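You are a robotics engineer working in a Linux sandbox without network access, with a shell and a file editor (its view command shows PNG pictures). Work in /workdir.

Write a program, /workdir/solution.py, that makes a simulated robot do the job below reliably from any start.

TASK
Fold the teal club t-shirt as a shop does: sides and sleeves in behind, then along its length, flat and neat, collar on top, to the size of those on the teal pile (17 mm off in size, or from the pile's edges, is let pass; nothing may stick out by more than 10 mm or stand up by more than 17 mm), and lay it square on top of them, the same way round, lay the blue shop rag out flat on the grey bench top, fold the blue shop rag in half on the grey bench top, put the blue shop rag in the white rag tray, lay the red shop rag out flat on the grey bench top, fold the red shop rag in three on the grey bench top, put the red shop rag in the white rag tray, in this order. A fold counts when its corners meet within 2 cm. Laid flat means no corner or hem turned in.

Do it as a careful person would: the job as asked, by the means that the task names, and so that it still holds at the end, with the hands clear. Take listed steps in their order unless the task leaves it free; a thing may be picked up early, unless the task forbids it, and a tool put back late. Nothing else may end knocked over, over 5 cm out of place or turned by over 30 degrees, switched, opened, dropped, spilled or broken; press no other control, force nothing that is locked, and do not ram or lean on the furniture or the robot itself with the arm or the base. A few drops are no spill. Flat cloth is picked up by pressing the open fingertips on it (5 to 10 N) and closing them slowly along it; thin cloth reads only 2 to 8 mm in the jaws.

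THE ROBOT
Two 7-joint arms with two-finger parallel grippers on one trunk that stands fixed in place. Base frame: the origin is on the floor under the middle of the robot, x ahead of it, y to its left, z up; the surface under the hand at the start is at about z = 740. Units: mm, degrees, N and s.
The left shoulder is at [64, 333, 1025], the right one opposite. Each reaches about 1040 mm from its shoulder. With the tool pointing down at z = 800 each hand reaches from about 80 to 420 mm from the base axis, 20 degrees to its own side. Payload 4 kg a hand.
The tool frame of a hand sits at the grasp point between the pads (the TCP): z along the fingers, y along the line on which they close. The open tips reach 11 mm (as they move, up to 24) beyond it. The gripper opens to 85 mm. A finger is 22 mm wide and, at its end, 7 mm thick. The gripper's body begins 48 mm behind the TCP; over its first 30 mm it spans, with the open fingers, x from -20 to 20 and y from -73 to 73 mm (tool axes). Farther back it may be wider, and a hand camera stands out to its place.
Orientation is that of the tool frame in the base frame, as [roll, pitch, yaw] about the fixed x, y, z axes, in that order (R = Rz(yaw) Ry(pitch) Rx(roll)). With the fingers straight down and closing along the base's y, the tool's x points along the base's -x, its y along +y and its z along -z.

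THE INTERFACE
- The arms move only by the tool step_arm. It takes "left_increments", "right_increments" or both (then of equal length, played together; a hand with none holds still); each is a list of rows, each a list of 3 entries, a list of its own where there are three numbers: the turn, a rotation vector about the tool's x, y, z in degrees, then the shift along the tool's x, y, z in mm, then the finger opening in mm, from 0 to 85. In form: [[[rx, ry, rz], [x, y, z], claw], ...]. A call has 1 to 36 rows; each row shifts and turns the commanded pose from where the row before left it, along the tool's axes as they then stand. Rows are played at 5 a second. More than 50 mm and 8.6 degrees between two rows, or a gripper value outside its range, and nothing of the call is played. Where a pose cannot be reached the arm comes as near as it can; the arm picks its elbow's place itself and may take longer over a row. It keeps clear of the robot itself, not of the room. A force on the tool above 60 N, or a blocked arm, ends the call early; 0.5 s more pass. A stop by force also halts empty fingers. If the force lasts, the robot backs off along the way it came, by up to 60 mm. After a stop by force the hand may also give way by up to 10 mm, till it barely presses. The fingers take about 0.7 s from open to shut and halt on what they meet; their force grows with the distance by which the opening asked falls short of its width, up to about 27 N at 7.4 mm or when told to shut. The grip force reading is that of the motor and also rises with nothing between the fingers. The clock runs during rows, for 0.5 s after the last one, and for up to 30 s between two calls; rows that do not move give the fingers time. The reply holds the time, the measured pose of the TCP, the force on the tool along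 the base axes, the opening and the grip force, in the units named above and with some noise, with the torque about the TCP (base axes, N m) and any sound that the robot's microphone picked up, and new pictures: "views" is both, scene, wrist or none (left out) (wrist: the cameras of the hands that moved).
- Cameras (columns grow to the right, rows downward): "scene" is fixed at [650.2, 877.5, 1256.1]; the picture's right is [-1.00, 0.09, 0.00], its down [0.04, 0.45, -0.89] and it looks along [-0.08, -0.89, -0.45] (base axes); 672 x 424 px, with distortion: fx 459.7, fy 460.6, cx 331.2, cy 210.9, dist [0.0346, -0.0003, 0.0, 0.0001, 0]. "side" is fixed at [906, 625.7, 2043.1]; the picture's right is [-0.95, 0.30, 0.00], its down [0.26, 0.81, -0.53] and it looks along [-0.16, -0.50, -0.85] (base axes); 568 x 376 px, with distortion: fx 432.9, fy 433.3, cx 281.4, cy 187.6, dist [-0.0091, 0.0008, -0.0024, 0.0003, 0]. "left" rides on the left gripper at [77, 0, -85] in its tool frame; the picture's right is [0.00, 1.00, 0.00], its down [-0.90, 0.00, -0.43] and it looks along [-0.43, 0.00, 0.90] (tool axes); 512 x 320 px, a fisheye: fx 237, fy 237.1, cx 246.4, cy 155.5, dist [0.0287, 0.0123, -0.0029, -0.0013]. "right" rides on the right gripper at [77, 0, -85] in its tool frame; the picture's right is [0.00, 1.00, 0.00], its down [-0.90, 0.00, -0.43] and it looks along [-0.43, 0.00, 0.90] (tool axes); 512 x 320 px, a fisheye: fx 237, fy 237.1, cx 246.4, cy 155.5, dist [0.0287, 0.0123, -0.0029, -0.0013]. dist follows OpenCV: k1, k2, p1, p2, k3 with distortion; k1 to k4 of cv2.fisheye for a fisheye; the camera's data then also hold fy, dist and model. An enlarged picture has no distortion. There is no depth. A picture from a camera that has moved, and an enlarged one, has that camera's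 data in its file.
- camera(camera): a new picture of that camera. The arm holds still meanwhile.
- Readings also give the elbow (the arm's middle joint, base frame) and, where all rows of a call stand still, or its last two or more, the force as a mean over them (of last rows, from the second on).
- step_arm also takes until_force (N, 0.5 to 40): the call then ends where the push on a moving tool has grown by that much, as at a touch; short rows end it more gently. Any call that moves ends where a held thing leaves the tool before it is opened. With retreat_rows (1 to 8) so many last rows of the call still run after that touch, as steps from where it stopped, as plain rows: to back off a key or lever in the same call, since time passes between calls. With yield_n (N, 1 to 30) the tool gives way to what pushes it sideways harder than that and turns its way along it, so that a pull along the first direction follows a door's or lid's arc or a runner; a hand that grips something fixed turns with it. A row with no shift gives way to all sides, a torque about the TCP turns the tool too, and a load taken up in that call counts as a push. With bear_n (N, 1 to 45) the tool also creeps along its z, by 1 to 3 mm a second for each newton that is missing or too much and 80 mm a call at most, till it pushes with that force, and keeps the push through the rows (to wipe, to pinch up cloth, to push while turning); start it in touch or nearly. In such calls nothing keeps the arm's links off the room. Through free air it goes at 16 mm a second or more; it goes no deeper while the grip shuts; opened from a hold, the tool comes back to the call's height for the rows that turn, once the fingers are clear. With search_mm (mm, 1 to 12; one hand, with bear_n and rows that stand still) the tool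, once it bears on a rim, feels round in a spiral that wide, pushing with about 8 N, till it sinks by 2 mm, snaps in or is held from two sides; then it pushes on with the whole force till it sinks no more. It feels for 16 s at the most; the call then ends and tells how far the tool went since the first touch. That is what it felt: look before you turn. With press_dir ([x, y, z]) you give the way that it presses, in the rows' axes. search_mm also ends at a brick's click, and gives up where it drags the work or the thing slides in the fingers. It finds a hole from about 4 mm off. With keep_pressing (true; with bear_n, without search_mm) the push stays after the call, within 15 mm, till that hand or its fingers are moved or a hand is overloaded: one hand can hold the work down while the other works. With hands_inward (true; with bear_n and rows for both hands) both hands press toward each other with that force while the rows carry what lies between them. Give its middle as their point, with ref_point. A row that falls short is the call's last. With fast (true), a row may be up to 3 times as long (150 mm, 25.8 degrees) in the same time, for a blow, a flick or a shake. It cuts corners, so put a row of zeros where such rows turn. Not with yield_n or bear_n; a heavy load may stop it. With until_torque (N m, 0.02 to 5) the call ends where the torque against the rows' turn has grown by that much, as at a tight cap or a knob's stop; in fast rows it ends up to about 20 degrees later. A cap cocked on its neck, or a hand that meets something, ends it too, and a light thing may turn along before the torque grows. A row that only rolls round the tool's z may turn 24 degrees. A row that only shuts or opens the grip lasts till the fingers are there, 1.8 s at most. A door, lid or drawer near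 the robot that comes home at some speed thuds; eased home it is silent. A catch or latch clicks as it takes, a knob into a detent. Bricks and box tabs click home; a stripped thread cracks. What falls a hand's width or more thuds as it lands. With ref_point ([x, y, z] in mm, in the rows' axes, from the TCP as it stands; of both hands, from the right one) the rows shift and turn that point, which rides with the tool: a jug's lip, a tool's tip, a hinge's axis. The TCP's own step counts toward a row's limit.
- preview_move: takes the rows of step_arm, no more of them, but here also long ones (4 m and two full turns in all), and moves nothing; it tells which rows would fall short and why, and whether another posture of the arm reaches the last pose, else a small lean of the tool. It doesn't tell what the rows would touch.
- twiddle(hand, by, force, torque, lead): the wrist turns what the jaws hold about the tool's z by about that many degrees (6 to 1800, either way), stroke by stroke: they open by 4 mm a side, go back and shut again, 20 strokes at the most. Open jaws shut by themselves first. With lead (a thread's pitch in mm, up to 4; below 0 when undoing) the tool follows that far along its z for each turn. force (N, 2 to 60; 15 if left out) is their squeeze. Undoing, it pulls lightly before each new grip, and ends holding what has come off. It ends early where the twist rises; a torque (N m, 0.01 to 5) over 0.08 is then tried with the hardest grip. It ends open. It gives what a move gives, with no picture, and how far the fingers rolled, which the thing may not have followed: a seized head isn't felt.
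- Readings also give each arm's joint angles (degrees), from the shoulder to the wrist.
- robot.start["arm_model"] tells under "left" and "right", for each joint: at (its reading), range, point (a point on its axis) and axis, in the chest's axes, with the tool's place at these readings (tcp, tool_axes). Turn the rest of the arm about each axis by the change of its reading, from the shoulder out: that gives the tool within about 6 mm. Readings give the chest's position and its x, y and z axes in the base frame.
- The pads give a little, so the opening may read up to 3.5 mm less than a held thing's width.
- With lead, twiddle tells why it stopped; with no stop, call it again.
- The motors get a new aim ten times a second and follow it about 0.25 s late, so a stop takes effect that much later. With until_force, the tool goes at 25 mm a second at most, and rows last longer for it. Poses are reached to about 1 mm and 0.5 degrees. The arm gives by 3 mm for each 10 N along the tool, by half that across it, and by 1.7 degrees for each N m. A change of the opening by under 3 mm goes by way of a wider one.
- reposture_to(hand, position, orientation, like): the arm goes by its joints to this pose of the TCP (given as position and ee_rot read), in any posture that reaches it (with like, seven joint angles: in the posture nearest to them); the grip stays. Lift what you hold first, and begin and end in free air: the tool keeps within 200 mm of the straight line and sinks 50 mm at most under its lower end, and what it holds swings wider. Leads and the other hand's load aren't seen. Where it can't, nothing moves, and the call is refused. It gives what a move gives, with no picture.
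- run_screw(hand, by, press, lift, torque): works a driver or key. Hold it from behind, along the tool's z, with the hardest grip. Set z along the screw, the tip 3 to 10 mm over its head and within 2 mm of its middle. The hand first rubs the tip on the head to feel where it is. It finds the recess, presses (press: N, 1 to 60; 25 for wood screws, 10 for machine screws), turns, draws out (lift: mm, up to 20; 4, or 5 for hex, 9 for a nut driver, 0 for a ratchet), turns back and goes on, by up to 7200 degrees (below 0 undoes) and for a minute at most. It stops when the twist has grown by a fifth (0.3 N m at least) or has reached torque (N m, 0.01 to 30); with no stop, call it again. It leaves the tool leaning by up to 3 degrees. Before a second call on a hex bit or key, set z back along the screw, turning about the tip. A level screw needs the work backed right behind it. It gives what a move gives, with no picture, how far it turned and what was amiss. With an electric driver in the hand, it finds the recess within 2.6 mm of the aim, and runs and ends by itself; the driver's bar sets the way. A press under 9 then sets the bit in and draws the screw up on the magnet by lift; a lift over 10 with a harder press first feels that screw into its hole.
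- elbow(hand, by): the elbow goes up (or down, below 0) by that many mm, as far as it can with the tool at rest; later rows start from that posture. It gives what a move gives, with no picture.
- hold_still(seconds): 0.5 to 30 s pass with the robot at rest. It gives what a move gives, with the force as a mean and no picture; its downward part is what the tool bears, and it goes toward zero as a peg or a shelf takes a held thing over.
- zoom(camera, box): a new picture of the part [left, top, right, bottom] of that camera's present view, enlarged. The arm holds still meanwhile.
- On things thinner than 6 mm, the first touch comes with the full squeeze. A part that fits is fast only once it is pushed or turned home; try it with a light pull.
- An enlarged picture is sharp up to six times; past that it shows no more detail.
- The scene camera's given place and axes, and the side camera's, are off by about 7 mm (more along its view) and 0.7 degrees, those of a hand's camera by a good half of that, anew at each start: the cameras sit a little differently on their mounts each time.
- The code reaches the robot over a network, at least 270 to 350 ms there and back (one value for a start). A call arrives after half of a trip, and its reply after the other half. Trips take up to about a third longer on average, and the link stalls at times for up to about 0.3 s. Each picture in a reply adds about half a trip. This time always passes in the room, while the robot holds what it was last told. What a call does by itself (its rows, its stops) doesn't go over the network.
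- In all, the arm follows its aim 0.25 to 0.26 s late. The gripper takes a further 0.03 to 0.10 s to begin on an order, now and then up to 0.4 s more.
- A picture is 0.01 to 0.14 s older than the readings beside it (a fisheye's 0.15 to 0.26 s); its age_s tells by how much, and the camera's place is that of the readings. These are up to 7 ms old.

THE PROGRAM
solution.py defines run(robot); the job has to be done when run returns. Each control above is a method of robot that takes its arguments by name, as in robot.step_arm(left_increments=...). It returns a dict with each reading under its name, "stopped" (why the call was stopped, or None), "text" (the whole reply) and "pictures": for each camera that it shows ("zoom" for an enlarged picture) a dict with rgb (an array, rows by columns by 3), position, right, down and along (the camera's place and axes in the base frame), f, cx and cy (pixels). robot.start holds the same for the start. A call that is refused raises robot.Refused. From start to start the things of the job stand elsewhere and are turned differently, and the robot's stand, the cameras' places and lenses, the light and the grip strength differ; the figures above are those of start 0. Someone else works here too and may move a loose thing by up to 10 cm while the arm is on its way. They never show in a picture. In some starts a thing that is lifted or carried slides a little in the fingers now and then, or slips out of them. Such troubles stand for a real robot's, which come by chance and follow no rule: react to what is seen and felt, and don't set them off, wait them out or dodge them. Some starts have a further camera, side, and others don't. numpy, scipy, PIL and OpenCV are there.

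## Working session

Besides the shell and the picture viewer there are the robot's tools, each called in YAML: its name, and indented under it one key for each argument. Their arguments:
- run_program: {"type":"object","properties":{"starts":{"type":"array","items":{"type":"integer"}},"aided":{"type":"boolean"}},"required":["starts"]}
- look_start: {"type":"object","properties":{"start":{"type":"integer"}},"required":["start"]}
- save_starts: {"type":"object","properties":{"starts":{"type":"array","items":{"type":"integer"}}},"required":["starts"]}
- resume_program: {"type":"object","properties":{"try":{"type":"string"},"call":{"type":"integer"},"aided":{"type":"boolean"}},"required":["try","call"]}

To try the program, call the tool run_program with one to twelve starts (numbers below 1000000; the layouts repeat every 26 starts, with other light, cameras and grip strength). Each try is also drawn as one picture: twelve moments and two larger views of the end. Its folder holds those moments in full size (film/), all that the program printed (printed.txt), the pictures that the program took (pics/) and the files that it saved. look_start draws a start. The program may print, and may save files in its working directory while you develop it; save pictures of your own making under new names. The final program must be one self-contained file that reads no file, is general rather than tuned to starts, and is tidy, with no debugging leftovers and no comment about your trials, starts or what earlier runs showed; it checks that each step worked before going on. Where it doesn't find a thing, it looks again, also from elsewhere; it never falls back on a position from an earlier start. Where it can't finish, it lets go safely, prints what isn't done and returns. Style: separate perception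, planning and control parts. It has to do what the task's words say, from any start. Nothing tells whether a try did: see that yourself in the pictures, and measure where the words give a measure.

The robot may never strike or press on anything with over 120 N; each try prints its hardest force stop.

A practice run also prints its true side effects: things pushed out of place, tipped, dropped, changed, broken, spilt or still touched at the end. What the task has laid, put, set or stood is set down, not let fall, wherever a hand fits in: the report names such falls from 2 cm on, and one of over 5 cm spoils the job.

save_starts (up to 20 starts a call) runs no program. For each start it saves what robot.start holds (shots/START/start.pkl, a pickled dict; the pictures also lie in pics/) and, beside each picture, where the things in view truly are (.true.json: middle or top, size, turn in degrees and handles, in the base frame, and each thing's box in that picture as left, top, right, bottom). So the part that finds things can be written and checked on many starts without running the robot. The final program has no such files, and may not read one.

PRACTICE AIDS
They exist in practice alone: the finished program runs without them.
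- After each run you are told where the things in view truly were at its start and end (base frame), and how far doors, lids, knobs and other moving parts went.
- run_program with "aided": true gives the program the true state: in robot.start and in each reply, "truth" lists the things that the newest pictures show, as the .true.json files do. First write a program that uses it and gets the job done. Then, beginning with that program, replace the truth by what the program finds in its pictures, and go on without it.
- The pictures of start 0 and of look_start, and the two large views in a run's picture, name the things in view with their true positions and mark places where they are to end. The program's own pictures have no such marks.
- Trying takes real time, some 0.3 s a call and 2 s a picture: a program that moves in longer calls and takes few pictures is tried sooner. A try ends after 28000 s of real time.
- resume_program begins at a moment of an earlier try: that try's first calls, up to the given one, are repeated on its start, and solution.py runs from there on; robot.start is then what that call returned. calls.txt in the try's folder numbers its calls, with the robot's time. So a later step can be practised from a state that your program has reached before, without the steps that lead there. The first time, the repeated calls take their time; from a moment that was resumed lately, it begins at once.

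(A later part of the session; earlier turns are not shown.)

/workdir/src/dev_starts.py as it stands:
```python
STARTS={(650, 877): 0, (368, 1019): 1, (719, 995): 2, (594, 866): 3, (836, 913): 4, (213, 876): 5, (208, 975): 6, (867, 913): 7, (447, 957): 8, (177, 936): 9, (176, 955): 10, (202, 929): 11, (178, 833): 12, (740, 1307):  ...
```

```bash
cd /workdir; cat src/h_ctl.py src/i_eyes.py
```

```text
# ======================================================================================
# Control
# ======================================================================================

class Slip(Trouble):
    """The fingers did not get the cloth, or lost it."""


class Body:
    """Moves the arms along poses, after checking the way against the joints and the room."""

    CALL_ROWS = 36
    CLEAR = BENCH + 150

    def __init__(self, robot, room):
        self.robot, self.room = robot, room
        chest = np.array(robot.start["chest position"], float)
        self.arms = {h: Arm(robot.start["arm_model"][h], chest) for h in HANDS}
        self.reply = dict(robot.start)
        self.opening = {h: min(85.0, self.width(h)) for h in HANDS}

    def note(self, reply):
        self.reply.update(reply)
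        return reply

    def joints(self, hand):
        return np.array(self.reply[hand + "_joint angles"], float)

    def pose(self, hand):
        return self.arms[hand].pose_of(np.array(self.reply[hand + "_position"], float),
                                       self.reply[hand + "_ee_rot"], self.joints(hand))

    def tip(self, hand):
        pose = self.pose(hand)
        return pose[:3] + tool_axes(pose) @ fingertips(self.width(hand))

    def width(self, hand):
        return float(self.reply[hand + "_width"])

    def picture(self, hand):
        return self.note(self.robot.camera(camera=hand))["pictures"][hand]

    def enlarged(self, hand, box):
        return self.note(self.robot.zoom(camera=hand, box=[int(v) for v in box]))["pictures"]["zoom"]

    def passable(self, ways, postures=None):
        """Whether these ways can be gone; an arm that is too near to something may not come nearer."""
        joints = {h: self.joints(h) for h in HANDS} | (postures or {})
        now = {h: self.arms[h].balls(self.joints(h))[None] for h in HANDS}
        balls = dict(now)
        for hand, rows in in_step({h: self.pose(h) for h in ways}, ways, 55).items():
            traced = self.arms[hand].trace(joints[hand], rows)
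            if traced is None or self.room.arm_gap(traced[1]) < min(0, self.room.arm_gap(now[hand])) - 4:
                return False
            balls[hand] = traced[1]
        return arms_apart(*balls.values()) > min(0, arms_apart(*now.values())) - 4

    def reposture(self, hand, pose, joints):
        """Goes to a pose by the joints, if that way is free."""
        balls = np.array([self.arms[hand].balls(q) for q in np.linspace(self.joints(hand), joints, 12)])
        other = self.arms[OTHER[hand]].balls(self.joints(OTHER[hand]))
        if (self.room.arm_gap(balls) < min(0, self.room.arm_gap(balls[0])) - 4 or balls[:, -1, 2].min() < BENCH + 90
                or arms_apart(balls, other) < min(0, arms_apart(balls[0], other)) - 4):
            return False
        angles = Rotation.from_matrix(tool_axes(pose)).as_euler("xyz", degrees=True)
        try:
            self.note(self.robot.reposture_to(hand=hand, position=pose[:3].tolist(), orientation=angles.tolist(),
                                              like=joints.tolist()))
        except self.robot.Refused:
            return False
        return True

    def prepare(self, ways):
        """Makes these ways passable, if need be by swinging the elbows first."""
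        if self.passable(ways):
            return True
        choices = [[None, *self.arms[h].postures(self.pose(h))] for h in ways]
        for picks in sorted(itertools.product(*(range(len(c)) for c in choices)), key=sum)[1:]:
            chosen = {h: c[i] for h, c, i in zip(ways, choices, picks) if i}
            if self.passable(ways, chosen):
                left_over = [h for h in chosen if not self.reposture(h, self.pose(h), chosen[h])]
                if all(self.reposture(h, self.pose(h), chosen[h]) for h in left_over) and self.passable(ways):
                    return True
        return False

    def play(self, rows, openings=None, **options):
        """Plays rows of poses; openings gives a hand one opening, or one for each row. Tells why it stopped early."""
        count = len(next(iter(rows.values())))
        claws = {h: np.broadcast_to((openings or {}).get(h, self.opening[h]), count) for h in rows}
        for first in range(0, count, self.CALL_ROWS):
            calls = {}
            for h in rows:
                last, steps = self.pose(h) if first == 0 else rows[h][first - 1], []
                for pose, claw in list(zip(rows[h], claws[h]))[first:first + self.CALL_ROWS]:
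                    axes = tool_axes(last)
                    turn = np.degrees(turn_vector(axes.T @ tool_axes(pose)))
                    steps.append([turn.round(3).tolist(), (axes.T @ (pose[:3] - last[:3])).round(3).tolist(),
                                  round(float(claw), 2)])
                    last = pose
                calls[h + "_increments"] = steps
                self.opening[h] = steps[-1][2]
            stopped = self.note(self.robot.step_arm(**calls, **options))["stopped"]
            if stopped:
                return stopped
        return None

    def follow(self, ways, pace=45.0, openings=None, **options):
        """Goes through the poses on straight lines."""
        return self.play(in_step({h: self.pose(h) for h in ways}, ways, pace), openings, **options)

    def go(self, ways, pace=45.0, openings=None):
        """Follows ways, and checks that their end was reached."""
        stopped = self.follow(ways, pace, openings)
        if stopped or any(length(self.pose(h)[:3] - ways[h][-1][:3]) > 12 for h in ways):
            raise Trouble(stopped or "an arm fell short")

    def above(self, hand, pose):
        """A pose over this one, clear of everything on the bench."""
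        return pose if pose[2] >= self.CLEAR else self.arms[hand].posed((*pose[:2], self.CLEAR), pose[3], pose[4:])

    def parked(self, hand):
        place = (390.0, max(SIDE[hand] * 400.0, self.room.right + 150), 1080.0)
        middle = self.arms[hand].mid_yaw(place)
        return self.arms[hand].posed(place, np.clip(self.pose(hand)[3], middle - 90, middle + 90))

    def fly(self, hand, goal, openings):
        """Brings one hand to a pose in free air: straight, else by its joints."""
        ways = {hand: [self.above(hand, self.pose(hand)), goal]}
        if self.prepare(ways):
            self.go(ways, openings=openings)
            return True
        if self.pose(hand)[2] < self.CLEAR - 5:
            self.go({hand: ways[hand][:1]})
        if not any(self.reposture(hand, goal, joints) for joints in self.arms[hand].postures(goal)):
            return False
        self.go({hand: [goal]}, openings=openings)
        return True

    def travel(self, goals, openings, then=None):
        """Brings the empty hands to goals, in postures from which they can go on through then.

        A hand without a goal goes out of the way.
        """
        goals = {h: goals[h] if h in goals else self.parked(h) for h in HANDS}
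        highs = {h: self.above(h, goals[h]) for h in HANDS}
        routes = {h: [self.above(h, self.pose(h)), highs[h], goals[h]] for h in HANDS}
        steps = len(next(iter(then.values()))) if then else 0
        onward = {h: [goals[h]] + (then or {}).get(h, [goals[h]] * steps) for h in HANDS}
        if self.passable({h: routes[h] + onward[h] for h in HANDS}):
            return self.go(routes, openings=openings)
        if self.passable({h: routes[h][:2] for h in HANDS}):
            self.go({h: routes[h][:2] for h in HANDS}, openings=openings)
        else:
            waiting = [h for h in HANDS if not self.fly(h, highs[h], openings)]
            if len(waiting) == 2:
                for hand in HANDS + HANDS[:1]:
                    self.fly(hand, self.parked(hand), openings)
            if not all(self.fly(h, highs[h], openings) for h in waiting):
                raise Trouble("the hands cannot get there")
        if not self.prepare(onward):
            raise Trouble("the arms find no posture for the move")
        return self.go({h: [goals[h]] for h in HANDS}, openings=openings)


class Fingers:
    """Pinches cloth, carries it and lets it go."""

    PRESS = 7.0
    EMPTY = 0.6

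    def __init__(self, body):
        self.body = body

    @staticmethod
    def ways(holds, stops):
        return {hold.hand: [hold.pose(stop) for stop in stops] for hold in holds}

    def pinch(self, holds, stops):
        """Takes the grips, in postures that allow the stops to come."""
        body = self.body
        body.travel({hold.hand: hold.pinch for hold in holds}, {hold.hand: hold.grip.opening for hold in holds},
                    {hold.hand: hold.way(stops) for hold in holds})
        hook('hover', holds)
        shares = np.array([1, 1, 1, 1, 0.8, 0.6, 0.4, 0.2, 0, 0])
        for _ in range(3):
            rows = {hold.hand: [shifted(body.pose(hold.hand), (0.3 * (k % 2), 0), -min(k + 1, 2) * 2.5 * (len(shares) > 6))
                                for k in range(len(shares))] for hold in holds}
            openings = {hold.hand: shares * min(hold.grip.opening, body.width(hold.hand)) for hold in holds}
            if not body.play(rows, openings, bear_n=self.PRESS):
                break
            shares = shares[-6:]
        hook('pinched', holds)
        self.check(holds)

    def check(self, holds):
        if any(self.body.width(hold.hand) < self.EMPTY for hold in holds):
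            raise Slip("the fingers are empty")

    def carry(self, holds, stops, first=False):
        body = self.body
        ways, paces = self.ways(holds, stops), [stop.pace for stop in stops]
        if first:
            ways, paces = {h: [shifted(body.pose(h), up=16)] + way for h, way in ways.items()}, [16] + paces
        try:
            body.go(ways, paces)
        finally:
            self.check(holds)

    def stretch(self, holds, most):
        """Draws the hands apart till the cloth is taut, and tells how far apart they then are."""
        body = self.body
        a, b = (body.tip(hold.hand)[:2] for hold in holds)
        apart = unit(a - b) * max(most - length(a - b), 10) / 2
        body.follow({hold.hand: [shifted(body.pose(hold.hand), sign * apart)] for hold, sign in zip(holds, (1, -1))},
                    pace=5, until_force=V['taut'])
        self.check(holds)
        a, b = (body.tip(hold.hand)[:2] for hold in holds)
        return length(a - b)

    def let_go(self, holds, outward):
        """Opens the fingers and strokes the edge of the cloth outward as they leave it."""
        body = self.body
        hook('laid', holds)
        rows, openings = {}, {}
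        for hold, way in zip(holds, outward):
            pose = body.pose(hold.hand)
            path = [(0, 0)] * 2 + [(V['wipe'] * k / 3, V['rise'] * k / 3) for k in (1, 2, 3)] * (V['wipe'] > 0)
            path += [(V['wipe'], V['rise'] + 15), (V['wipe'], V['rise'] + 55)]
            rows[hold.hand] = [shifted(pose, out * way, up) for out, up in path]
            openings[hold.hand] = V['wrel']
        body.play(rows, openings)
        hook('released', holds)

    def put_down(self):
        """Lowers whatever the hands still hold to the bench and opens them."""
        body = self.body
        for hand in HANDS:
            if body.opening[hand] < 1 and body.width(hand) > self.EMPTY:
                tip = body.tip(hand)
                room = body.room
                floor = PILE_TOP if min(box.distance(tip[:2]) for box in (room.pile, room.tray)) < 70 else BENCH
                if tip[2] > floor + 45:
                    way = {hand: [body.arms[hand].posed((*tip[:2], floor + 35), body.pose(hand)[3], point=fingertips())]}
                    if body.prepare(way):
                        body.follow(way)
        shut = [h for h in HANDS if body.opening[h] < 1]
        if shut:
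            body.play({h: [shifted(body.pose(h), up=up) for up in (0, 0, 15, 45)] for h in shut}, dict.fromkeys(shut, 34))


class Eyes:
    """Takes the hands' cameras to where they are needed and keeps the room up to date."""

    WHOLE = Grid((170, -760), (1010, 860), 3.0)
    SEARCH = [Box(centre, (1, 0), (380, 520)).outline()
              for centre in itertools.product((430, 760), (0, 400, -350))]

    def __init__(self, body):
        self.body, self.room = body, body.room
        self.mounts, self.colours, self.sample = {}, {}, None

    def view(self, hand, picture):
        return View(picture, self.mounts[hand], self.colours[hand])

    def survey(self):
        """Looks over the bench, calibrates the cameras and finds everything."""
        body, room, shots = self.body, self.room, []
        for x, ys, height, turn in ((480, (460, -330), 540, 0), (620, (290, -290), 480, 80), (660, (200, -200), 270, -50)):
            yaws = {h: 180 - turn * SIDE[h] for h in HANDS}
            body.travel({h: body.arms[h].posed((x, y, BENCH + height), yaws[h], -10 * direction(yaws[h]), CAMERA_ON_TOOL)
                         for h, y in zip(HANDS, ys)}, dict.fromkeys(HANDS, 85))
            shots += [(h, body.picture(h)) for h in HANDS]
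        self.mounts = calibrate(shots)
        self.colours = {h: bench_colour(View(picture)) for h, picture in shots[2:4]}
        views = [self.view(*shot) for shot in shots]
        self.sample = views[0]
        room.left = bench_end(Sight(self.WHOLE, BENCH, views[:1]), 1)
        room.right = bench_end(Sight(self.WHOLE, BENCH, views[1:2]), -1)
        self.note_pile(views[0])
        self.note_tray(views[1])
        if not room.pile:
            self.search("pile", self.note_pile)
        if not room.tray:
            self.search("tray", self.note_tray)
        sight = Sight(self.WHOLE, BENCH + 3, views[:4])
        for cloth in CLOTHS:
            mask = self.patch(sight, cloth)
            if mask is not None:
                room.cloths[cloth] = Shape(sight, mask)

    def glance(self, outline):
        """A view of as much of an outline as can be seen at once, and the hand that has it."""
        for hand, pose in camera_poses(self.body.arms, self.sample, outline)[:6]:
            try:
                self.body.travel({hand: pose}, dict.fromkeys(HANDS, 85))
            except Trouble:
                continue
            return hand, self.view(hand, self.body.picture(hand))
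        raise Trouble("no camera can be brought there")

    def closer(self, hand, view, outline, z):
        """An enlarged view of an outline."""
        spots = view.project(outline, z)
        size = np.array(view.rgb.shape[1::-1]) - 1
        box = [*np.clip(spots.min(0) - 10, 0, size - 40), *np.clip(spots.max(0) + 10, 40, size)]
        return self.view(hand, self.body.enlarged(hand, box))

    def search(self, name, note, first=()):
        for outline in [*first, *self.SEARCH]:
            hand, view = self.glance(outline)
            if note(view):
                return hand, view
        raise Trouble(f"the {name} is not to be found")

    def note_pile(self, view):
        known = self.room.pile
        found = find_pile(Sight(self.WHOLE, PILE_TOP, [view]), known.centre if known else None)
        if found and view.sees(found.outline(5), PILE_TOP).all() and np.abs(found.size - PILE_SIZE).max() < 22:
            self.room.pile = found
            return True
        return False

    def note_tray(self, view):
        wall = view.meet(view.rays((400.0, self.room.right), BENCH), TRAY_RIM)[1]
        found = find_tray(Sight(self.WHOLE, TRAY_RIM, [view]), wall)
        if found and view.sees(found.outline(), TRAY_RIM).sum() >= 3:
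            self.room.tray = found
            return True
        return False

    def pile(self):
        hand, view = self.search("pile", self.note_pile, [self.room.pile.outline(50)] * 2)
        box = self.room.pile
        close = self.closer(hand, view, box.outline(20), PILE_TOP)
        self.room.pile = find_pile(Sight(Grid.around(box.outline(), 40, 1.0), PILE_TOP, [view, close])) or box
        return self.room.pile

    def tray(self):
        self.search("tray", self.note_tray, [self.room.tray.outline(30)] * 2)
        return self.room.tray

    def patch(self, sight, cloth, with_pile=False):
        places = sight.grid.places()
        without = (places[..., 1] > self.room.left + 60) | (places[..., 1] < self.room.right - 30)
        if cloth == "teal" and not with_pile:
            without |= sight.taken_by(self.room.pile, PILE_TOP)
        found = sight.cloths(cloth, 4000, without)
        return found[0] if found else None

    def look(self, cloth, expected=None, z=BENCH + 3, with_pile=False):
        """The shape of a cloth, from as many views as it takes to see all of it."""
        if expected is None and cloth in self.room.cloths:
            expected = self.room.cloths[cloth].rim
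        areas = list(self.SEARCH) if expected is None else [Box.around(expected, (1, 0)).outline(25), *self.SEARCH]
        views, outline = [], None
        for _ in range(len(areas) + 2):
            if outline is None and not areas:
                break
            hand, view = self.glance(areas.pop(0) if outline is None else outline)
            views.append(view)
            sight = Sight(self.WHOLE, z, views)
            mask = self.patch(sight, cloth, with_pile)
            if mask is None:
                continue
            cut, points = sight.cut_off(mask), sight.grid.points(mask)
            if len(cut) and len(views) < 4:
                outline = Box.around(cut, (1, 0)).outline(70)
                continue
            views.append(self.closer(hand, view, points, z))
            sight = Sight(Grid.around(points, 70, 1.0), z, views)
            mask = self.patch(sight, cloth, with_pile)
            if mask is not None:
                self.room.cloths[cloth] = Shape(sight, mask)
                hook('look', cloth, self.room.cloths[cloth], views)
                return self.room.cloths[cloth]
        raise Trouble(f"the {CLOTHS[cloth]} is not to be found")
```

```bash
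cd /workdir; cat src/j_moves.py src/k_job.py src/z_dev.py exp/e7.py; cat tools/b.sh tools/grid.py
```

```text
# ======================================================================================
# The job
# ======================================================================================

def outline_points(polygon, step=40.0):
    """Points along a polygon's sides, and a few within."""
    sides = [np.linspace(a, b, 1 + int(length(b - a) / step), endpoint=False) for a, b in zip(polygon, np.roll(polygon, -1, 0))]
    rim = np.concatenate(sides)
    return np.concatenate([rim, (rim[::3] + rim.mean(0)) / 2])


def within_reach(place):
    return np.clip(place, (270, -420), (790, 560))


class Worker:
    """The moves that the job is made of. Each returns the outline in which the cloth should then lie."""

    def __init__(self, robot):
        self.room = Room()
        self.body = Body(robot, self.room)
        self.eyes = Eyes(self.body)
        self.fingers = Fingers(self.body)

    def holds(self, grips, stops):
        return plan_holds(self.body.arms, self.room, grips, stops)

    def move(self, holds, stops, outward):
        self.fingers.pinch(holds, stops)
        self.fingers.carry(holds, stops, first=True)
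        self.fingers.let_go(holds, outward)

    def draw_out(self, cloth, shape, tips, hang, home, bearings):
        """Lifts a cloth by the first of these tips that a hand can take, and lays it down drawn out long."""
        footprint = outline_points(np.array([(0, 30), (0, -30), (-hang / 2, -110), (-hang, -80), (-hang, 80), (-hang / 2, 110)]))

        def bother(places, bearing):
            return 0.3 * np.linalg.norm(places - direction(bearing) * hang / 2 - home, axis=1)

        placings = list(itertools.islice(self.room.placings(cloth, footprint, bearings, bother), 4))
        for tip in tips:
            grips = [Grip(tip, shape.outward(tip), closings=(0, 45, -45, 90), opening=40, depth=32)]
            for end, bearing in placings:
                above = within_reach(end - direction(bearing) * (hang + V['drag1']))
                stops = hang_stops(grips, shape.centre, hang, above[None], 0)
                stops += lay_stops(end[None], bearing, length(end - above), BENCH, 0)
                holds = self.holds(grips, stops)
                if holds:
                    hook('plan', 'draw_out', grips, holds, stops)
                    self.move(holds, stops, [direction(bearing)])
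                    return end + rotated(footprint, bearing), end
        raise Trouble(f"no hand can take the {CLOTHS[cloth]}")

    def lay_out(self, cloth, shape, grips, span, footprint, home, lead=None, wanted=None):
        """Lifts a cloth by two grips, draws it taut and lays it down with the grips ahead.

        The footprint is the cloth as it should lie behind the grips. lead is the way that the
        cloth must go, as it lies now, for the right face to come up; wanted is the best bearing.
        """
        hang, middle = -footprint[:, 0].min(), footprint.mean(0)
        line = unit(grips[0].edge - grips[1].edge)
        footprint = outline_points(footprint)

        def turn_for(bearing):
            if lead is None:
                return wrap(bearing - heading(left_of(line)), 180)
            return wrap(bearing - heading(left_of(line) * np.sign(left_of(line) @ lead)))

        def bother(places, bearing):
            behind = places - direction(bearing) * (hang + 20)
            askew = abs(wrap(bearing, 180)) * 0.8 if wanted is None else abs(wrap(bearing - wanted)) * 1.5
            return (0.3 * np.linalg.norm(places + rotated(middle, bearing) - home, axis=1) + askew
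                    + 0.6 * np.linalg.norm(behind - within_reach(behind), axis=1)
                    + 0.6 * np.linalg.norm(places - np.clip(places, (300, -300), (680, 330)), axis=1)
                    + 4 * max(abs(turn_for(bearing)) - 100, 0))

        for end, bearing in itertools.islice(self.room.placings(cloth, footprint, range(0, 360, 15), bother), 8):
            turn, way = turn_for(bearing), direction(bearing)
            above = within_reach(end - way * (hang + V['drag2']))
            apart = np.outer((0.5, -0.5), rotated(line, turn))
            first = min(span - 25, length(grips[0].edge - grips[1].edge) + 40)
            rising = hang_stops(grips, shape.centre, hang, above + apart * first, turn)

            def laying(width):
                start = Stop(above + apart * width, rising[-1].heights, turn)
                return [start] + lay_stops(end + apart * width, bearing, length(end - above), BENCH, turn)

            holds = self.holds(grips, rising + laying(span))
            if holds:
                hook('plan', 'lay_out', grips, holds, rising + laying(span))
                self.fingers.pinch(holds, rising + laying(span))
                self.fingers.carry(holds, rising, first=True)
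                width = self.fingers.stretch(holds, span + 70) - V['slack']
                hook('span', span, width)
                self.fingers.carry(holds, laying(width))
                self.fingers.let_go(holds, [unit(way + V['splay'] * side) for side in 2 * apart])
                return end + rotated(footprint, bearing)
        raise Trouble(f"the hands cannot lay the {CLOTHS[cloth]} out")

    def fold(self, grips, crease, inward, floor):
        """Turns the flap with these grips over the line through crease."""
        stops = fold_stops(grips, crease, inward, floor)
        holds = self.holds(grips, stops)
        if not holds:
            raise Trouble("the hands cannot make the fold")
        hook('plan', 'fold', grips, holds, stops)
        self.move(holds, stops, [inward] * len(grips))

    def transfer(self, grips, trailing, depth, end, bearing, floor):
        """Takes a folded cloth by one edge, and lays it down with that edge's middle at end, toward a bearing."""
        turn, way = wrap(bearing - heading(-trailing)), direction(bearing)
        held = np.array([grip.held for grip in grips])
        edge = np.mean([grip.edge for grip in grips], axis=0)
        ends = end + rotated(held - edge, turn)
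        hang = depth - V['held']
        stops = hang_stops(grips, edge + trailing * depth / 2, hang + 45, ends - way * (hang + V['drag3']), turn)
        stops += [Stop(ends - way * (hang + V['drag3']), floor + hang + 8, turn, pace=20)]
        lean = np.tile(-V['lean'] * way, (len(ends), 1))
        stops += [Stop(ends - way * hang * back, floor + V['low'] + hang * up, turn, pace=20, lean=share * lean)
                  for back, up, share in ((0.6, 0.72, 0.4), (0.2, 0.3, 1), (0, 0, 1))]
        holds = self.holds(grips, stops)
        if not holds:
            raise Trouble("the hands cannot carry the cloth there")
        hook('plan', 'transfer', grips, holds, stops)
        self.move(holds, stops, [way] * len(grips))


def farthest_tips(shape, place, count=4):
    """The outline's tips that lie farthest from a place, well apart from each other."""
    tips = []
    for point in shape.rim[np.argsort(-np.linalg.norm(shape.rim - place, axis=1))]:
        if len(tips) < count and all(length(point - tip) > 70 for tip in tips):
            tips.append(point)
    return tips


def two_ends(shape):
    first = farthest_tips(shape, shape.centre, 1)[0]
    second = farthest_tips(shape, first, 1)[0]
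    return farthest_tips(shape, second, 1)[0], second


def corner_grip(shape, lie, corner, outward, **options):
    way = lie.way(corner, outward)
    return Grip(shape.tip(lie.at(corner), way, 35), way, **options)


def edge_grip(shape, lie, point, outward, **options):
    way = lie.way(point, outward)
    return Grip(shape.edge(lie.at(point), way, 35), way, **options)


def is_free(shape, lie, point):
    """Whether a point of the pattern's outline shows where it should, clear of the other layer."""
    return lie.clearance(point) > 12 and abs(shape.inside(lie.at(point))) < 28


def shoulder(across):
    half = np.array(SHIRT_HALF[3:6], float)
    return np.array([np.interp(abs(across), half[:, 1], half[:, 0]), across])


class Job(Worker):
    HOME = np.array([520.0, 20.0])

    def open_shirt(self, shape, last_held):
        """One move toward having the shirt flat, face down and with its collar to the robot."""
        flat, creased = shape.fit(SHIRT)
        lie = creased if creased.score > flat.score + 0.035 else flat
        hook('fit', shape, lie, flat, creased)
        shoulders = [shoulder(V['U']), shoulder(-V['U'])]
        hems = [np.array([431.0, 157.0]), np.array([431.0, -157.0])]
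        if lie.score > 0.82:
            for pair, ahead in ((shoulders, -1), (hems, 1)):
                if all(is_free(shape, lie, p) for p in pair) and lie.over(pair[0]) == lie.over(pair[1]):
                    face_up = shape.printed == (lie.over(pair[0]) == lie.over((150, 0)))
                    lead = lie.way(pair[0], (ahead, 0)) * (-1 if face_up else 1)
                    if ahead < 0:
                        grips = [edge_grip(shape, lie, p, (-1, 0.45 * np.sign(p[1])), closings=V['closings']) for p in pair]
                    else:
                        grips = [corner_grip(shape, lie, p, (1, np.sign(p[1])), closings=V['closings']) for p in pair]
                    footprint = (SHIRT - (pair[0][0], 0)) * ahead
                    return self.lay_out("teal", shape, grips, 2 * pair[0][1] - 10, footprint, self.HOME, lead,
                                        180 if ahead < 0 else 0), None
        ends = two_ends(shape)
        span = length(ends[0] - ends[1])
        if span > 465 and last_held is not None:
            grips = [Grip(tip, shape.outward(tip), closings=(0, 45, -45, 90), opening=40, depth=32) for tip in ends]
            footprint = np.array([(0, 265), (0, -265), (-300, -150), (-300, 150)], float)
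            return self.lay_out("teal", shape, grips, span - 10, footprint, self.HOME), None
        tips = farthest_tips(shape, shape.centre if last_held is None else last_held)
        return self.draw_out("teal", shape, tips, 520, self.HOME + (60, 0), (90, 270, 75, 105, 255, 285))

    def open_rag(self, cloth, shape, last_held):
        """One move toward having a rag flat."""
        flat, creased = shape.fit(RAG)
        lie = creased if creased.score > flat.score + 0.035 else flat
        hook('fit', shape, lie, flat, creased)
        footprint = RAG - (RAG_SIDE / 2, 0)
        home = self.HOME - (50, 0)
        if lie.score > 0.84:
            pairs = [pair for pair in zip(RAG, np.roll(RAG, 1, 0)) if all(is_free(shape, lie, p) for p in pair)]
            if pairs:
                pair = min(pairs, key=lambda pair: abs(wrap(heading(lie.at(pair[0]) - lie.at(pair[1])) - 90, 180))
                           + 5 * max(abs(shape.inside(lie.at(p))) for p in pair))
                grips = [corner_grip(shape, lie, p, p, closings=V['closings']) for p in pair]
                return self.lay_out(cloth, shape, grips, RAG_SIDE - 20, footprint, home), None
        ends = two_ends(shape)
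        if last_held is not None and length(ends[0] - ends[1]) > 335:
            held, far = sorted(ends, key=lambda end: length(end - last_held))
            corners = [(abs(length(place - held) - RAG_SIDE + 10) + 0.5 * abs(angle - 90), place)
                       for place, angle in shape.corners(135) if length(place - far) > 60 and length(place - held) > 215]
            if corners:
                other = min(corners, key=lambda entry: entry[0])[1]
            else:
                other = shape.rim[np.argmin(np.abs(np.linalg.norm(shape.rim - far, axis=1) - 90)
                                            - 0.2 * np.linalg.norm(shape.rim - held, axis=1))]
            grips = [Grip(tip, shape.outward(tip), closings=(0, 45, -45, 90)) for tip in (held, other)]
            return self.lay_out(cloth, shape, grips, length(held - other), footprint, home), None
        tips = farthest_tips(shape, shape.centre if last_held is None else last_held)
        return self.draw_out(cloth, shape, tips, 385, self.HOME + (20, 0), (90, 270, 75, 105, 255, 285))

    def clear_pile(self):
        """Takes any rag that lies on the pile or against it out of the way."""
        for cloth in ("blue", "red"):
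            for _ in range(3):
                shape = self.room.cloths.get(cloth)
                if shape and self.room.pile.distance(shape.rim).min() > 45:
                    break
                shape = self.eyes.look(cloth)
                tips = [tip for tip in farthest_tips(shape, self.room.pile.centre) if self.room.pile.distance(tip) > 45]
                expected, _ = self.draw_out(cloth, shape, tips, 330, np.array([800.0, self.room.left - 200]), range(0, 360, 30))
                self.eyes.look(cloth, expected)


import pickle,traceback,os
np.set_printoptions(precision=1,suppress=True,linewidth=170)
V=dict(w=30,depth=20,inset=9,held=14,lean=0,low=3,wipe=0,rise=0,wrel=30,taut=1.5,slack=14,splay=0.5,drag1=140,drag2=70,drag3=10,U=135,closings=(0,30,-30,60,-60,90),snap=False)
NAMES=dict(teal='teal club t-shirt',blue='blue shop rag',red='red shop rag')
LOG=open('log.txt','w');D=dict(n=0,k=0)
def log(*a): print(*a,file=LOG,flush=True)
class Spy:
    def __init__(s,r): s.r=r;s.start=r.start;s.Refused=r.Refused;s.n=0;s.t=0;s.truth={}
    def __getattr__(s,name):
        def f(**k):
            t=time.time();rep=getattr(s.r,name)(**k);s.n+=1;s.t=rep.get('t') or s.t
            for th in rep.get('truth') or []: s.truth[th['name']+('_top' if 'top' in th else '')]=th
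            hs=[h for h in HANDS if h+'_increments' in k or k.get('hand')==h]
            odd=[l[:150] for l in rep['text'].split('\n') if ':' not in l[:24] and 'allow a turn' not in l and name not in('camera','zoom')]
            log('  #%d'%s.n,name,len(k.get(hs[0]+'_increments',[])) if hs else k.get('camera'),{a:b for a,b in k.items() if a in('bear_n','until_force','fast')} or '','t',rep.get('t') or '',*['%s %s F%s w%s g%s'%(h[0],np.round(rep[h+'_position']).astype(int),np.array(rep[h+'_force']),rep[h+'_width'],rep[h+'_gripper_force']) for h in hs if h+'_position' in rep],*odd)
            return rep
        return f
def shown(s):
    c=s.colours;g=c[...,0]-(c[...,1]+c[...,2])/3+4.9
    return np.ascontiguousarray((np.clip(np.exp(np.stack([g+c[...,2],g,g+c[...,1]],-1))-3,0,255)*(s.merit>0)[...,None]).astype(np.uint8))
DG=Grid((200,-450),(900,650),1.25)
def poly(P,col=(0,255,255),closed=True): cv2.polylines(D['im'],[(DG.index(np.array(P))[:,::-1]*8).astype(np.int32)],closed,col,1,cv2.LINE_AA,3)
def text(t,row=0): cv2.putText(D['im'],t,(8,60+26*row),0,0.8,(255,255,255),2)
def save(): cv2.imwrite('o%02d.jpg'%D['n'],D['im'],[cv2.IMWRITE_JPEG_QUALITY,92])
def hook(kind,*a):
    J=D['J'];R=D['R']
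    if kind=='look':
        cloth,shape,views=a;D['n']+=1;D['im']=shown(Sight(DG,shape.sight.z,views));t=R.truth.get(NAMES[cloth])
        log('LOOK',D['n'],cloth,'t',R.t,'area %.0f'%shape.area,'views',len(views),*([t['own_corners'],t.get('neck'),'open',t['lies_open'],'top',t['top_z']] if t else []))
        if t: text('top %d open %.2f'%(t['top_z']-740,t['lies_open']),1)
        for b in (J.room.pile,J.room.tray): poly(b.outline(),(200,200,200))
        s=shape.sight;pickle.dump(dict(cloth=cloth,corner=s.grid.corner,z=s.z,colours=cv2.imencode('.jpg',shown(s),[cv2.IMWRITE_JPEG_QUALITY,96])[1],mask=np.packbits(shape.mask),shape=s.grid.shape,truth=t),open('s%02d.pkl'%D['n'],'wb'))
        save()
    elif kind=='fit':
        shape,lie,flat,creased=a;log('FIT flat %.3f creased %.3f'%(flat.score,creased.score),shape.printed)
        text('%.2f %.2f'%(flat.score,creased.score))
        if lie.score>0.8:
            P=lie.spread(lie.pattern);poly(P)
            if lie.creased: poly(lie.mirror(P),(255,0,255))
        save()
    elif kind=='plan':
        name,grips,holds,stops=a
        log('PLAN',name,*['%s %s -> %s'%(h.hand,h.pinch,h.pose(stops[-1])) for h in holds]);text(name,2)
        for h in holds:
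            t=h.pinch[:3]+tool_axes(h.pinch)@fingertips(h.grip.opening);c=direction(h.pinch[3]+90);col=(0,255,0) if h.hand=='left' else (0,120,255)
            for sg in(1,-1): poly(Box(t[:2]+sg*c*(h.grip.opening/2+3.5),c,(7,22)).outline(),col)
            poly([s.places[h.index] for s in stops[-3:]],col,False)
        save()
    elif kind in('hover','pinched','laid','released'):
        if V['snap'] and kind!='hover':
            h=a[0][0].hand;p=J.body.picture(h);D['k']+=1;im=p['rgb'][90:290,146:346,::-1].copy();cv2.putText(im,'%d %s'%(D['n'],kind),(2,12),0,0.4,(0,255,255));cv2.imwrite('w%02d.jpg'%D['k'],im)
    else: log(kind.upper(),*a)
def run(robot):
    D['start']=STARTS.get(tuple(int(v) for v in robot.start['pictures'].get('scene',{'position':[0,0]})['position'][:2]))
    D['R']=Spy(robot);D['J']=Job(D['R'])
    try: main(D['J'],D['start'])
    except Exception: log(traceback.format_exc());print(traceback.format_exc()[-200:])

def main(J,start):
    J.eyes.survey()
    SH={0:dict(U=135),1:dict(U=110,closings=(60,30,90,0)),14:dict(U=165),8:dict(U=135,wipe=30,wrel=20,rise=1),16:dict(U=150,lean=35,wipe=30,wrel=18),19:dict(U=90,wipe=30,wrel=20,rise=1)}
    RG={3:dict(),5:dict(wipe=30,wrel=20,rise=1),7:dict(lean=35,wipe=30,wrel=18),9:dict(closings=(90,60,-60)),11:dict(w=22,depth=14,held=10),15:dict(w=22,depth=14,held=10,wipe=25,wrel=14,rise=1,low=2)}
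    if start in SH:
        V.update(SH[start]);J.clear_pile();exp=held=None
        for i in range(6):
            shape=J.eyes.look('teal',exp)
            f=shape.fit(SHIRT)[0]
            if f.score>0.85 and not shape.printed and abs(wrap(f.angle))<35: hook('fit',shape,f,f,f);break
            if i==5: break
            V['snap']=held is None and i>0
            try: exp,held=J.open_shirt(shape,held)
            except Trouble as e: log('TROUBLE',e);J.fingers.put_down();exp=held=None
    else:
        V.update(RG.get(start,{}));c='red' if start in(3,7,11) else 'blue';exp=held=None
        sh=J.eyes.look('teal')
        J.draw_out('teal',sh,[sh.centre+unit(sh.rim[0]-sh.centre)*0+farthest_tips(sh,sh.centre)[0]-sh.centre],420,np.array([860.,0.]),(90,270));J.eyes.look('teal',np.array([[700,-200],[900,200],[700,200.]]))
        for i in range(6):
            shape=J.eyes.look(c,exp);V['snap']=held is None and i>0
            if i==5: f=shape.fit(RAG)[0];hook('fit',shape,f,f,f);break
            try: exp,held=J.open_rag(c,shape,held)
            except Trouble as e: log('TROUBLE',e);J.fingers.put_down();exp=held=None
#!/bin/bash
cd /workdir; cat src/[a-y]_*.py src/dev_starts.py src/z_dev.py exp/$1.py > solution.py
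import sys,glob,cv2,numpy as np
# grid.py run scale pattern starts...
run,sc,pat=sys.argv[1],float(sys.argv[2]),sys.argv[3]
rows=[]
for s in sys.argv[4:]:
    ims=[]
    for f in sorted(glob.glob(f'runs/{run}_start{s}/{pat}')):
        im=cv2.resize(cv2.imread(f),None,fx=sc,fy=sc,interpolation=cv2.INTER_AREA);cv2.putText(im,s+':'+f.split('/')[-1][:-4],(4,14),0,0.5,(0,255,255),1);ims.append(im)
    if ims:
        H=max(i.shape[0] for i in ims)
        rows.append(np.hstack([np.pad(i,((0,H-i.shape[0]),(0,2),(0,0))) for i in ims]))
W=max(r.shape[1] for r in rows)
cv2.imwrite('out/m.png',np.vstack([np.pad(r,((0,2),(0,W-r.shape[1]),(0,0))) for r in rows]))
```

```bash
cd /workdir; tools/b.sh e7; for s in 1 14 8 16 19 5 7 9 11 15; do timeout 100 python3 tools/mock.py $s > /dev/null 2>&1; echo "$s: $(grep -c PLAN out/mock_$s/log.txt) $(grep -E 'TROUBLE|Error' out/mock_$s/log.txt | head -3)"; done
```

```text
1: 5 
14: 6 
8: 5 TROUBLE the hands cannot lay the teal t-shirt out
TROUBLE the hands cannot get there
TROUBLE the hands cannot get there
16: 5 
19: 4 TROUBLE the hands cannot get there
TROUBLE the hands cannot lay the teal t-shirt out
TROUBLE the hands cannot lay the teal t-shirt out
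5: 6 
7: 6 
9: 6 
11: 6 
15: 6 
```

```bash
cd /workdir; for s in 8 19; do grep -v '^  #' out/mock_$s/log.txt | cut -c1-220; done; cat tools/mock.py
```

```text
LOOK 1 blue t 20.6 area 13424 views 2
PLAN draw_out left [704.  492.2 771.  268.9  -0.   -0. ] -> [792.3 676.4 769.5 268.9  19.    9. ]
LOOK 2 blue t 44.4 area 30145 views 2
LOOK 3 teal t 49.2 area 25749 views 2
FIT flat 0.380 creased 0.500 True
PLAN draw_out right [338.2 180.4 771.  233.8  -0.   -0. ] -> [575.2 274.4 769.2 233.8  11.7  13.7]
LOOK 4 teal t 78.8 area 57841 views 2
FIT flat 0.477 creased 0.681 True
PLAN lay_out left [579.9 266.8 771.  180.5  -0.   -0. ] -> [398.2 210.5 766.8 189.6   0.    0. ] right [ 628.6 -194.   771.   186.7   -0.    -0. ] -> [ 521.8 -250.5  766.8  195.8    0.     0. ]
SPAN 477.3027062931045 466.8250635456005
LOOK 5 teal t 103.6 area 98040 views 2
FIT flat 0.660 creased 0.988 False
TROUBLE the hands cannot lay the teal t-shirt out
LOOK 6 teal t 106.2 area 98030 views 2
FIT flat 0.658 creased 0.989 False
PLAN lay_out left [718.4  70.8 774.2 120.3   7.6 -13. ] -> [692.6 261.8 766.2 186.    0.  -45. ] right [499.3 222.2 774.2 168.7  14.7  -2.9] -> [467.4 115.  766.8 234.4   0.    0. ]
TROUBLE the hands cannot get there
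LOOK 7 teal t 114.6 area 98030 views 2
FIT flat 0.658 creased 0.989 False
PLAN lay_out left [718.4  70.8 774.2 120.3   7.6 -13. ] -> [692.6 261.8 766.2 186.    0.  -45. ] right [499.3 222.2 774.2 168.7  14.7  -2.9] -> [467.4 115.  766.8 234.4   0.    0. ]
TROUBLE the hands cannot get there
LOOK 8 teal t 123.0 area 98030 views 2
LOOK 1 blue t 20.6 area 13421 views 2
PLAN draw_out left [698.  492.6 771.  267.2  -0.   -0. ] -> [792.3 676.4 769.6 267.2  19.    9. ]
LOOK 2 blue t 44.4 area 30162 views 2
LOOK 3 teal t 49.2 area 25744 views 2
FIT flat 0.384 creased 0.502 True
PLAN draw_out right [317.6 163.1 771.  233.2  -0.   -0. ] -> [575.2 274.4 769.2 233.2  11.7  13.7]
LOOK 4 teal t 78.8 area 57835 views 2
FIT flat 0.482 creased 0.682 True
PLAN lay_out left [578.7 266.5 771.  197.3  -0.   -0. ] -> [398.3 210.4 766.8 205.7   0.    0. ] right [ 629.1 -194.1  771.   189.6   -0.    -0. ] -> [ 521.7 -250.4  766.8  198.     0.     0. ]
SPAN 477.14318461102204 466.70245962644753
LOOK 5 teal t 103.6 area 97228 views 2
FIT flat 0.657 creased 0.983 False
PLAN lay_out left [688.5 120.9 774.2 121.9   7.9 -12.7] -> [482.  252.2 770.3 230.5   0.  -25. ] right [532.6 215.6 774.5 170.4  29.6  -5. ] -> [426.3  79.9 769.1 278.9  29.6  -5. ]
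TROUBLE the hands cannot get there
LOOK 6 teal t 111.6 area 97236 views 2
FIT flat 0.656 creased 0.988 False
TROUBLE the hands cannot lay the teal t-shirt out
LOOK 7 teal t 114.2 area 97236 views 2
FIT flat 0.656 creased 0.988 False
TROUBLE the hands cannot lay the teal t-shirt out
LOOK 8 teal t 116.8 area 97236 views 2
"""Kinematic mock with origami cloth: python3 tools/mock.py start (runs solution.py in out/mock_START)"""
import sys,os,pickle,inspect,time,numpy as np,cv2
from scipy.spatial.transform import Rotation as Ro
S=int(sys.argv[1]);src=open('/workdir/solution.py').read()
os.makedirs(f'/workdir/out/mock_{S}',exist_ok=True);os.chdir(f'/workdir/out/mock_{S}');os.system('rm -f *')
G={};exec(compile(src,'/workdir/solution.py','exec'),G);globals().update({k:v for k,v in G.items() if k not in('S','src','run','os','D')})
T=pickle.load(open('/workdir/out/layouts.pkl','rb'))[S];off=T['grey bench top_top']['top'][1]+10
PILES={0:(369,433,-77),1:(505,532,-82),3:(452,399,-98),5:(407,396,-95),7:(379,468,-62),8:(465,477,-90),9:(390,484,-85),11:(406,486,-119),14:(421,488,-90),15:(498,536,-94),16:(464,480,-77),19:(406,483,-107)}
rng=np.random.default_rng(S);p=PILES.get(S,(rng.uniform(370,500),390+off+rng.uniform(0,45),rng.uniform(-119,-62)))
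pile=Box(p[:2],direction(p[2]+90),(217,179));t=T['white rag tray'];tray=Box(t['centre'][:2],direction(t['yaw']),(330,200))
COL=dict(teal=(70,110,113),blue=(72,90,135),red=(180,78,75))
class Cloth:
    def __init__(s,c):
        P=SHIRT if c=='teal' else RAG;g=Grid.around(P,3,1.5);s.m=g.points(g.fill(P));s.c=c;s.z=742
        s.p=np.array(T[NAMES[c]]['centre'][:2])+rotated(s.m-s.m.mean(0),40+S*0)*0.42;s.up=np.ones(len(s.m),bool);s.lay=np.zeros(len(s.m))
        s.pink=(np.linalg.norm(s.m-(150,0),axis=1)<36)&(c=='teal')
C={c:Cloth(c) for c in COL};TG=Grid((0,-900),(1200,1000),2.)
noise=cv2.GaussianBlur(rng.normal(0,1,TG.shape).astype(np.float32),(0,0),2.5)*25
def layers():
    P=TG.places();im=np.dstack([120+noise]*3);im[(P[...,1]<-630+off)|(P[...,1]>610+off)|(P[...,0]>1020)]=(170,150,140);im[P[...,0]<200]=40
    out=[(740,im,None)];im2=np.zeros_like(im);m2=TG.fill(tray.outline());im2[m2]=(180,168,163);out.append((768,im2,m2))
    im3=np.zeros_like(im);m3=TG.fill(pile.outline());im3[m3]=COL['teal'];im3[np.linalg.norm(P-pile.at(-43,0),axis=-1)<33]=(220,150,168);out.append((780,im3,m3))
    for c in C.values():
        im=np.zeros(TG.shape+(3,),np.float32);m=np.zeros(TG.shape,bool);o=np.argsort(c.lay,kind='stable');i=np.clip(np.round(TG.index(c.p[o])).astype(int),0,np.array(TG.shape)-1)
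        im[i[:,0],i[:,1]]=np.where((c.pink&c.up)[o,None],(220,150,168),COL[c.c]);m[i[:,0],i[:,1]]=1
        h=ndimage.binary_closing(m,iterations=2)&~m;im[h]=COL[c.c];out.append((c.z,im,m|h))
    return out
class Robot:
    class Refused(Exception): pass
    def __init__(s):
        s.start=pickle.load(open(f'/workdir/shots/{S}/start.pkl','rb'));s.arm={h:Arm(s.start['arm_model'][h],np.array(s.start['chest position'])) for h in HANDS}
        s.q={h:np.array(s.start[h+'_joint angles'],float) for h in HANDS};s.w=dict.fromkeys(HANDS,85.);s.t=0;s.held={};s.tex=None
        s.pic=s.start['pictures']['left']
    def fk(s,h): return s.arm[h].forward(s.q[h])[:2]
    def tip(s,h): p,A=s.fk(h);return p+A[:,2]*24
    def reply(s,**k):
        r=dict(t=round(s.t,1),stopped=None,text='',pictures={})
        for h in HANDS:
            p,A=s.fk(h);r.update({h+'_position':p.round(1).tolist(),h+'_ee_rot':Ro.from_matrix(A).as_euler('xyz',True).tolist(),h+'_joint angles':s.q[h].tolist(),h+'_force':[0,0,0],h+'_width':3. if h in s.held else s.w[h],h+'_gripper_force':0})
        r.update(k);return r
    def step_arm(s,left_increments=None,right_increments=None,bear_n=None,until_force=None,**k):
        R={h:r for h,r in zip(HANDS,(left_increments,right_increments)) if r};n=len(next(iter(R.values())));assert n<=36
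        cmd={h:list(s.fk(h)) for h in R};s.t+=1.0+(2 if bear_n else 0)
        for i in range(n):
            s.t+=0.2
            for h in R:
                rv,sh,w=R[h][i];assert length(rv)<=8.6*(3 if k.get('fast') else 1) and length(sh)<=50*(3 if k.get('fast') else 1) and 0<=w<=85,(rv,sh,w)
                cmd[h][0]=cmd[h][0]+cmd[h][1]@sh;cmd[h][1]=cmd[h][1]@Ro.from_rotvec(rv,degrees=True).as_matrix()
                pose=s.arm[h].pose_of(cmd[h][0],Ro.from_matrix(cmd[h][1]).as_euler('xyz',True),s.q[h]);q=s.arm[h].solve(s.q[h],pose,20)
                if q is None: print('SHORT',h,pose);return s.reply()
                s.q[h]=q
                if w<1 and s.w[h]>=1 and bear_n:
                    tp=s.tip(h)[:2];c=min(C.values(),key=lambda c:np.linalg.norm(c.p-tp,axis=1).min());d=np.linalg.norm(c.p-tp,axis=1)
                    if d.min()<12: j=(d-0.01*c.lay).argmin();s.held[h]=dict(c=c,j=j,p0=tp,path=[])
                if h in s.held: s.held[h]['path'].append(s.tip(h))
                s.w[h]=w
            if s.held and all(s.w[h]>5 for h in s.held): s.drop()
            if until_force and len(s.held)==2:
                a,b=s.held.values()
                if length(s.tip('left')-s.tip('right'))>length(a['c'].m[a['j']]-b['c'].m[b['j']])+8: return s.reply(stopped='force')
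        return s.reply()
    def drop(s):
        F={f.function:f.frame.f_locals for f in inspect.stack()};H=list(s.held.values());c=H[0]['c'];q=np.array([h['path'][-1][:2] for h in H]);s.held={};s.tex=None
        if 'fold' in F:
            L=F['fold'];d=(c.p-L['crease'])@L['inward'];k=d<0;c.p[k]-=2*d[k,None]*L['inward'];c.up[k]^=True;c.lay[k]=2*c.lay.max()+1-c.lay[k]
        elif 'transfer' in F:
            p0=np.array([h['p0'] for h in H]);c.p=q.mean(0)+rotated(c.p-p0.mean(0),F['transfer']['turn']);c.z=F['transfer']['floor']+4
        elif 'draw_out' in F:
            a=F['draw_out']['bearing'];v=c.m-c.m[H[0]['j']];r=np.linalg.norm(v,axis=1);ph=np.radians(wrap(np.degrees(np.arctan2(v[:,1],v[:,0]))-heading(v.mean(0))))*0.4
            c.p=q[0]+rotated(np.c_[-r*np.cos(ph),-r*np.sin(ph)],a)
        elif 'lay_out' in F and len(H)==2:
            a=direction(F['lay_out']['bearing']);m0,m1=c.m[H[0]['j']],c.m[H[1]['j']];e=unit(m1-m0);E=unit(q[1]-q[0]);u=(c.m-(m0+m1)/2)@e;v=(c.m-m0)@left_of(e)
            small=min((v>0).mean(),(v<0).mean())<0.1;sg=np.sign(v.mean())*np.ones(len(v)) if small else np.where(v>0,1,-1)
            c.p=q.mean(0)+u[:,None]*E-(v*sg)[:,None]*a;c.up=(left_of(E)@(-a)*sg>0)^(len(sys.argv)>2);c.lay=(sg>0)*1.
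        else: c.p=c.p+(q-np.array([h['p0'] for h in H])).mean(0)*0.3
    def reposture_to(s,hand,position,orientation,like): s.q[hand]=np.array(like);s.t+=3;return s.reply()
    def shoot(s,h,pic):
        p,A=s.fk(h);ax=CAMERA_AXES@A.T;pic=dict(pic,position=p+A@CAMERA_ON_TOOL,right=ax[0],down=ax[1],along=ax[2]);H,W=pic['rgb'].shape[:2]
        x,y=np.meshgrid((np.arange(W)-pic['cx'])/pic['f'],(np.arange(H)-pic['cy'])/pic['f']);r=np.hypot(x,y)+1e-9
        if pic.get('model')=='fisheye': th=np.linspace(0,1.4,200);th=np.interp(r,th*np.polyval([*pic['dist'][::-1],1],th**2),th)
        else: th=np.arctan(r)
        ray=np.dstack([x/r*np.sin(th),y/r*np.sin(th),np.cos(th)])@ax;s.tex=s.tex or layers()
        for z,im,m in s.tex:
            i=TG.index(pic['position'][:2]+ray[...,:2]*((z-pic['position'][2])/np.minimum(ray[...,2:],-1e-3)))[...,::-1].astype(np.float32)
            if m is None: out=cv2.remap(im,i,None,1,borderMode=1)
            else: a=cv2.remap(m.astype(np.float32),i,None,1)[...,None];out=out*(1-a)+cv2.remap(im,i,None,1)
        pic['rgb']=out.clip(0,255).astype(np.uint8);return pic
    def camera(s,camera): s.t+=.5;return dict(text='',stopped=None,pictures={camera:s.shoot(camera,s.pic)})
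    def zoom(s,camera,box):
        k=512/max(box[2]-box[0],box[3]-box[1])*0.8;s.t+=.5
        return dict(text='',stopped=None,pictures={'zoom':s.shoot(camera,dict(rgb=np.zeros((512,512,3)),f=237*k,cx=256-k*((box[0]+box[2])/2-246),cy=256-k*((box[1]+box[3])/2-155)))})
t0=time.time();r=Robot();G['run'](r);print('start',S,'sim %.0f s, real %.0f s'%(r.t,time.time()-t0))
```

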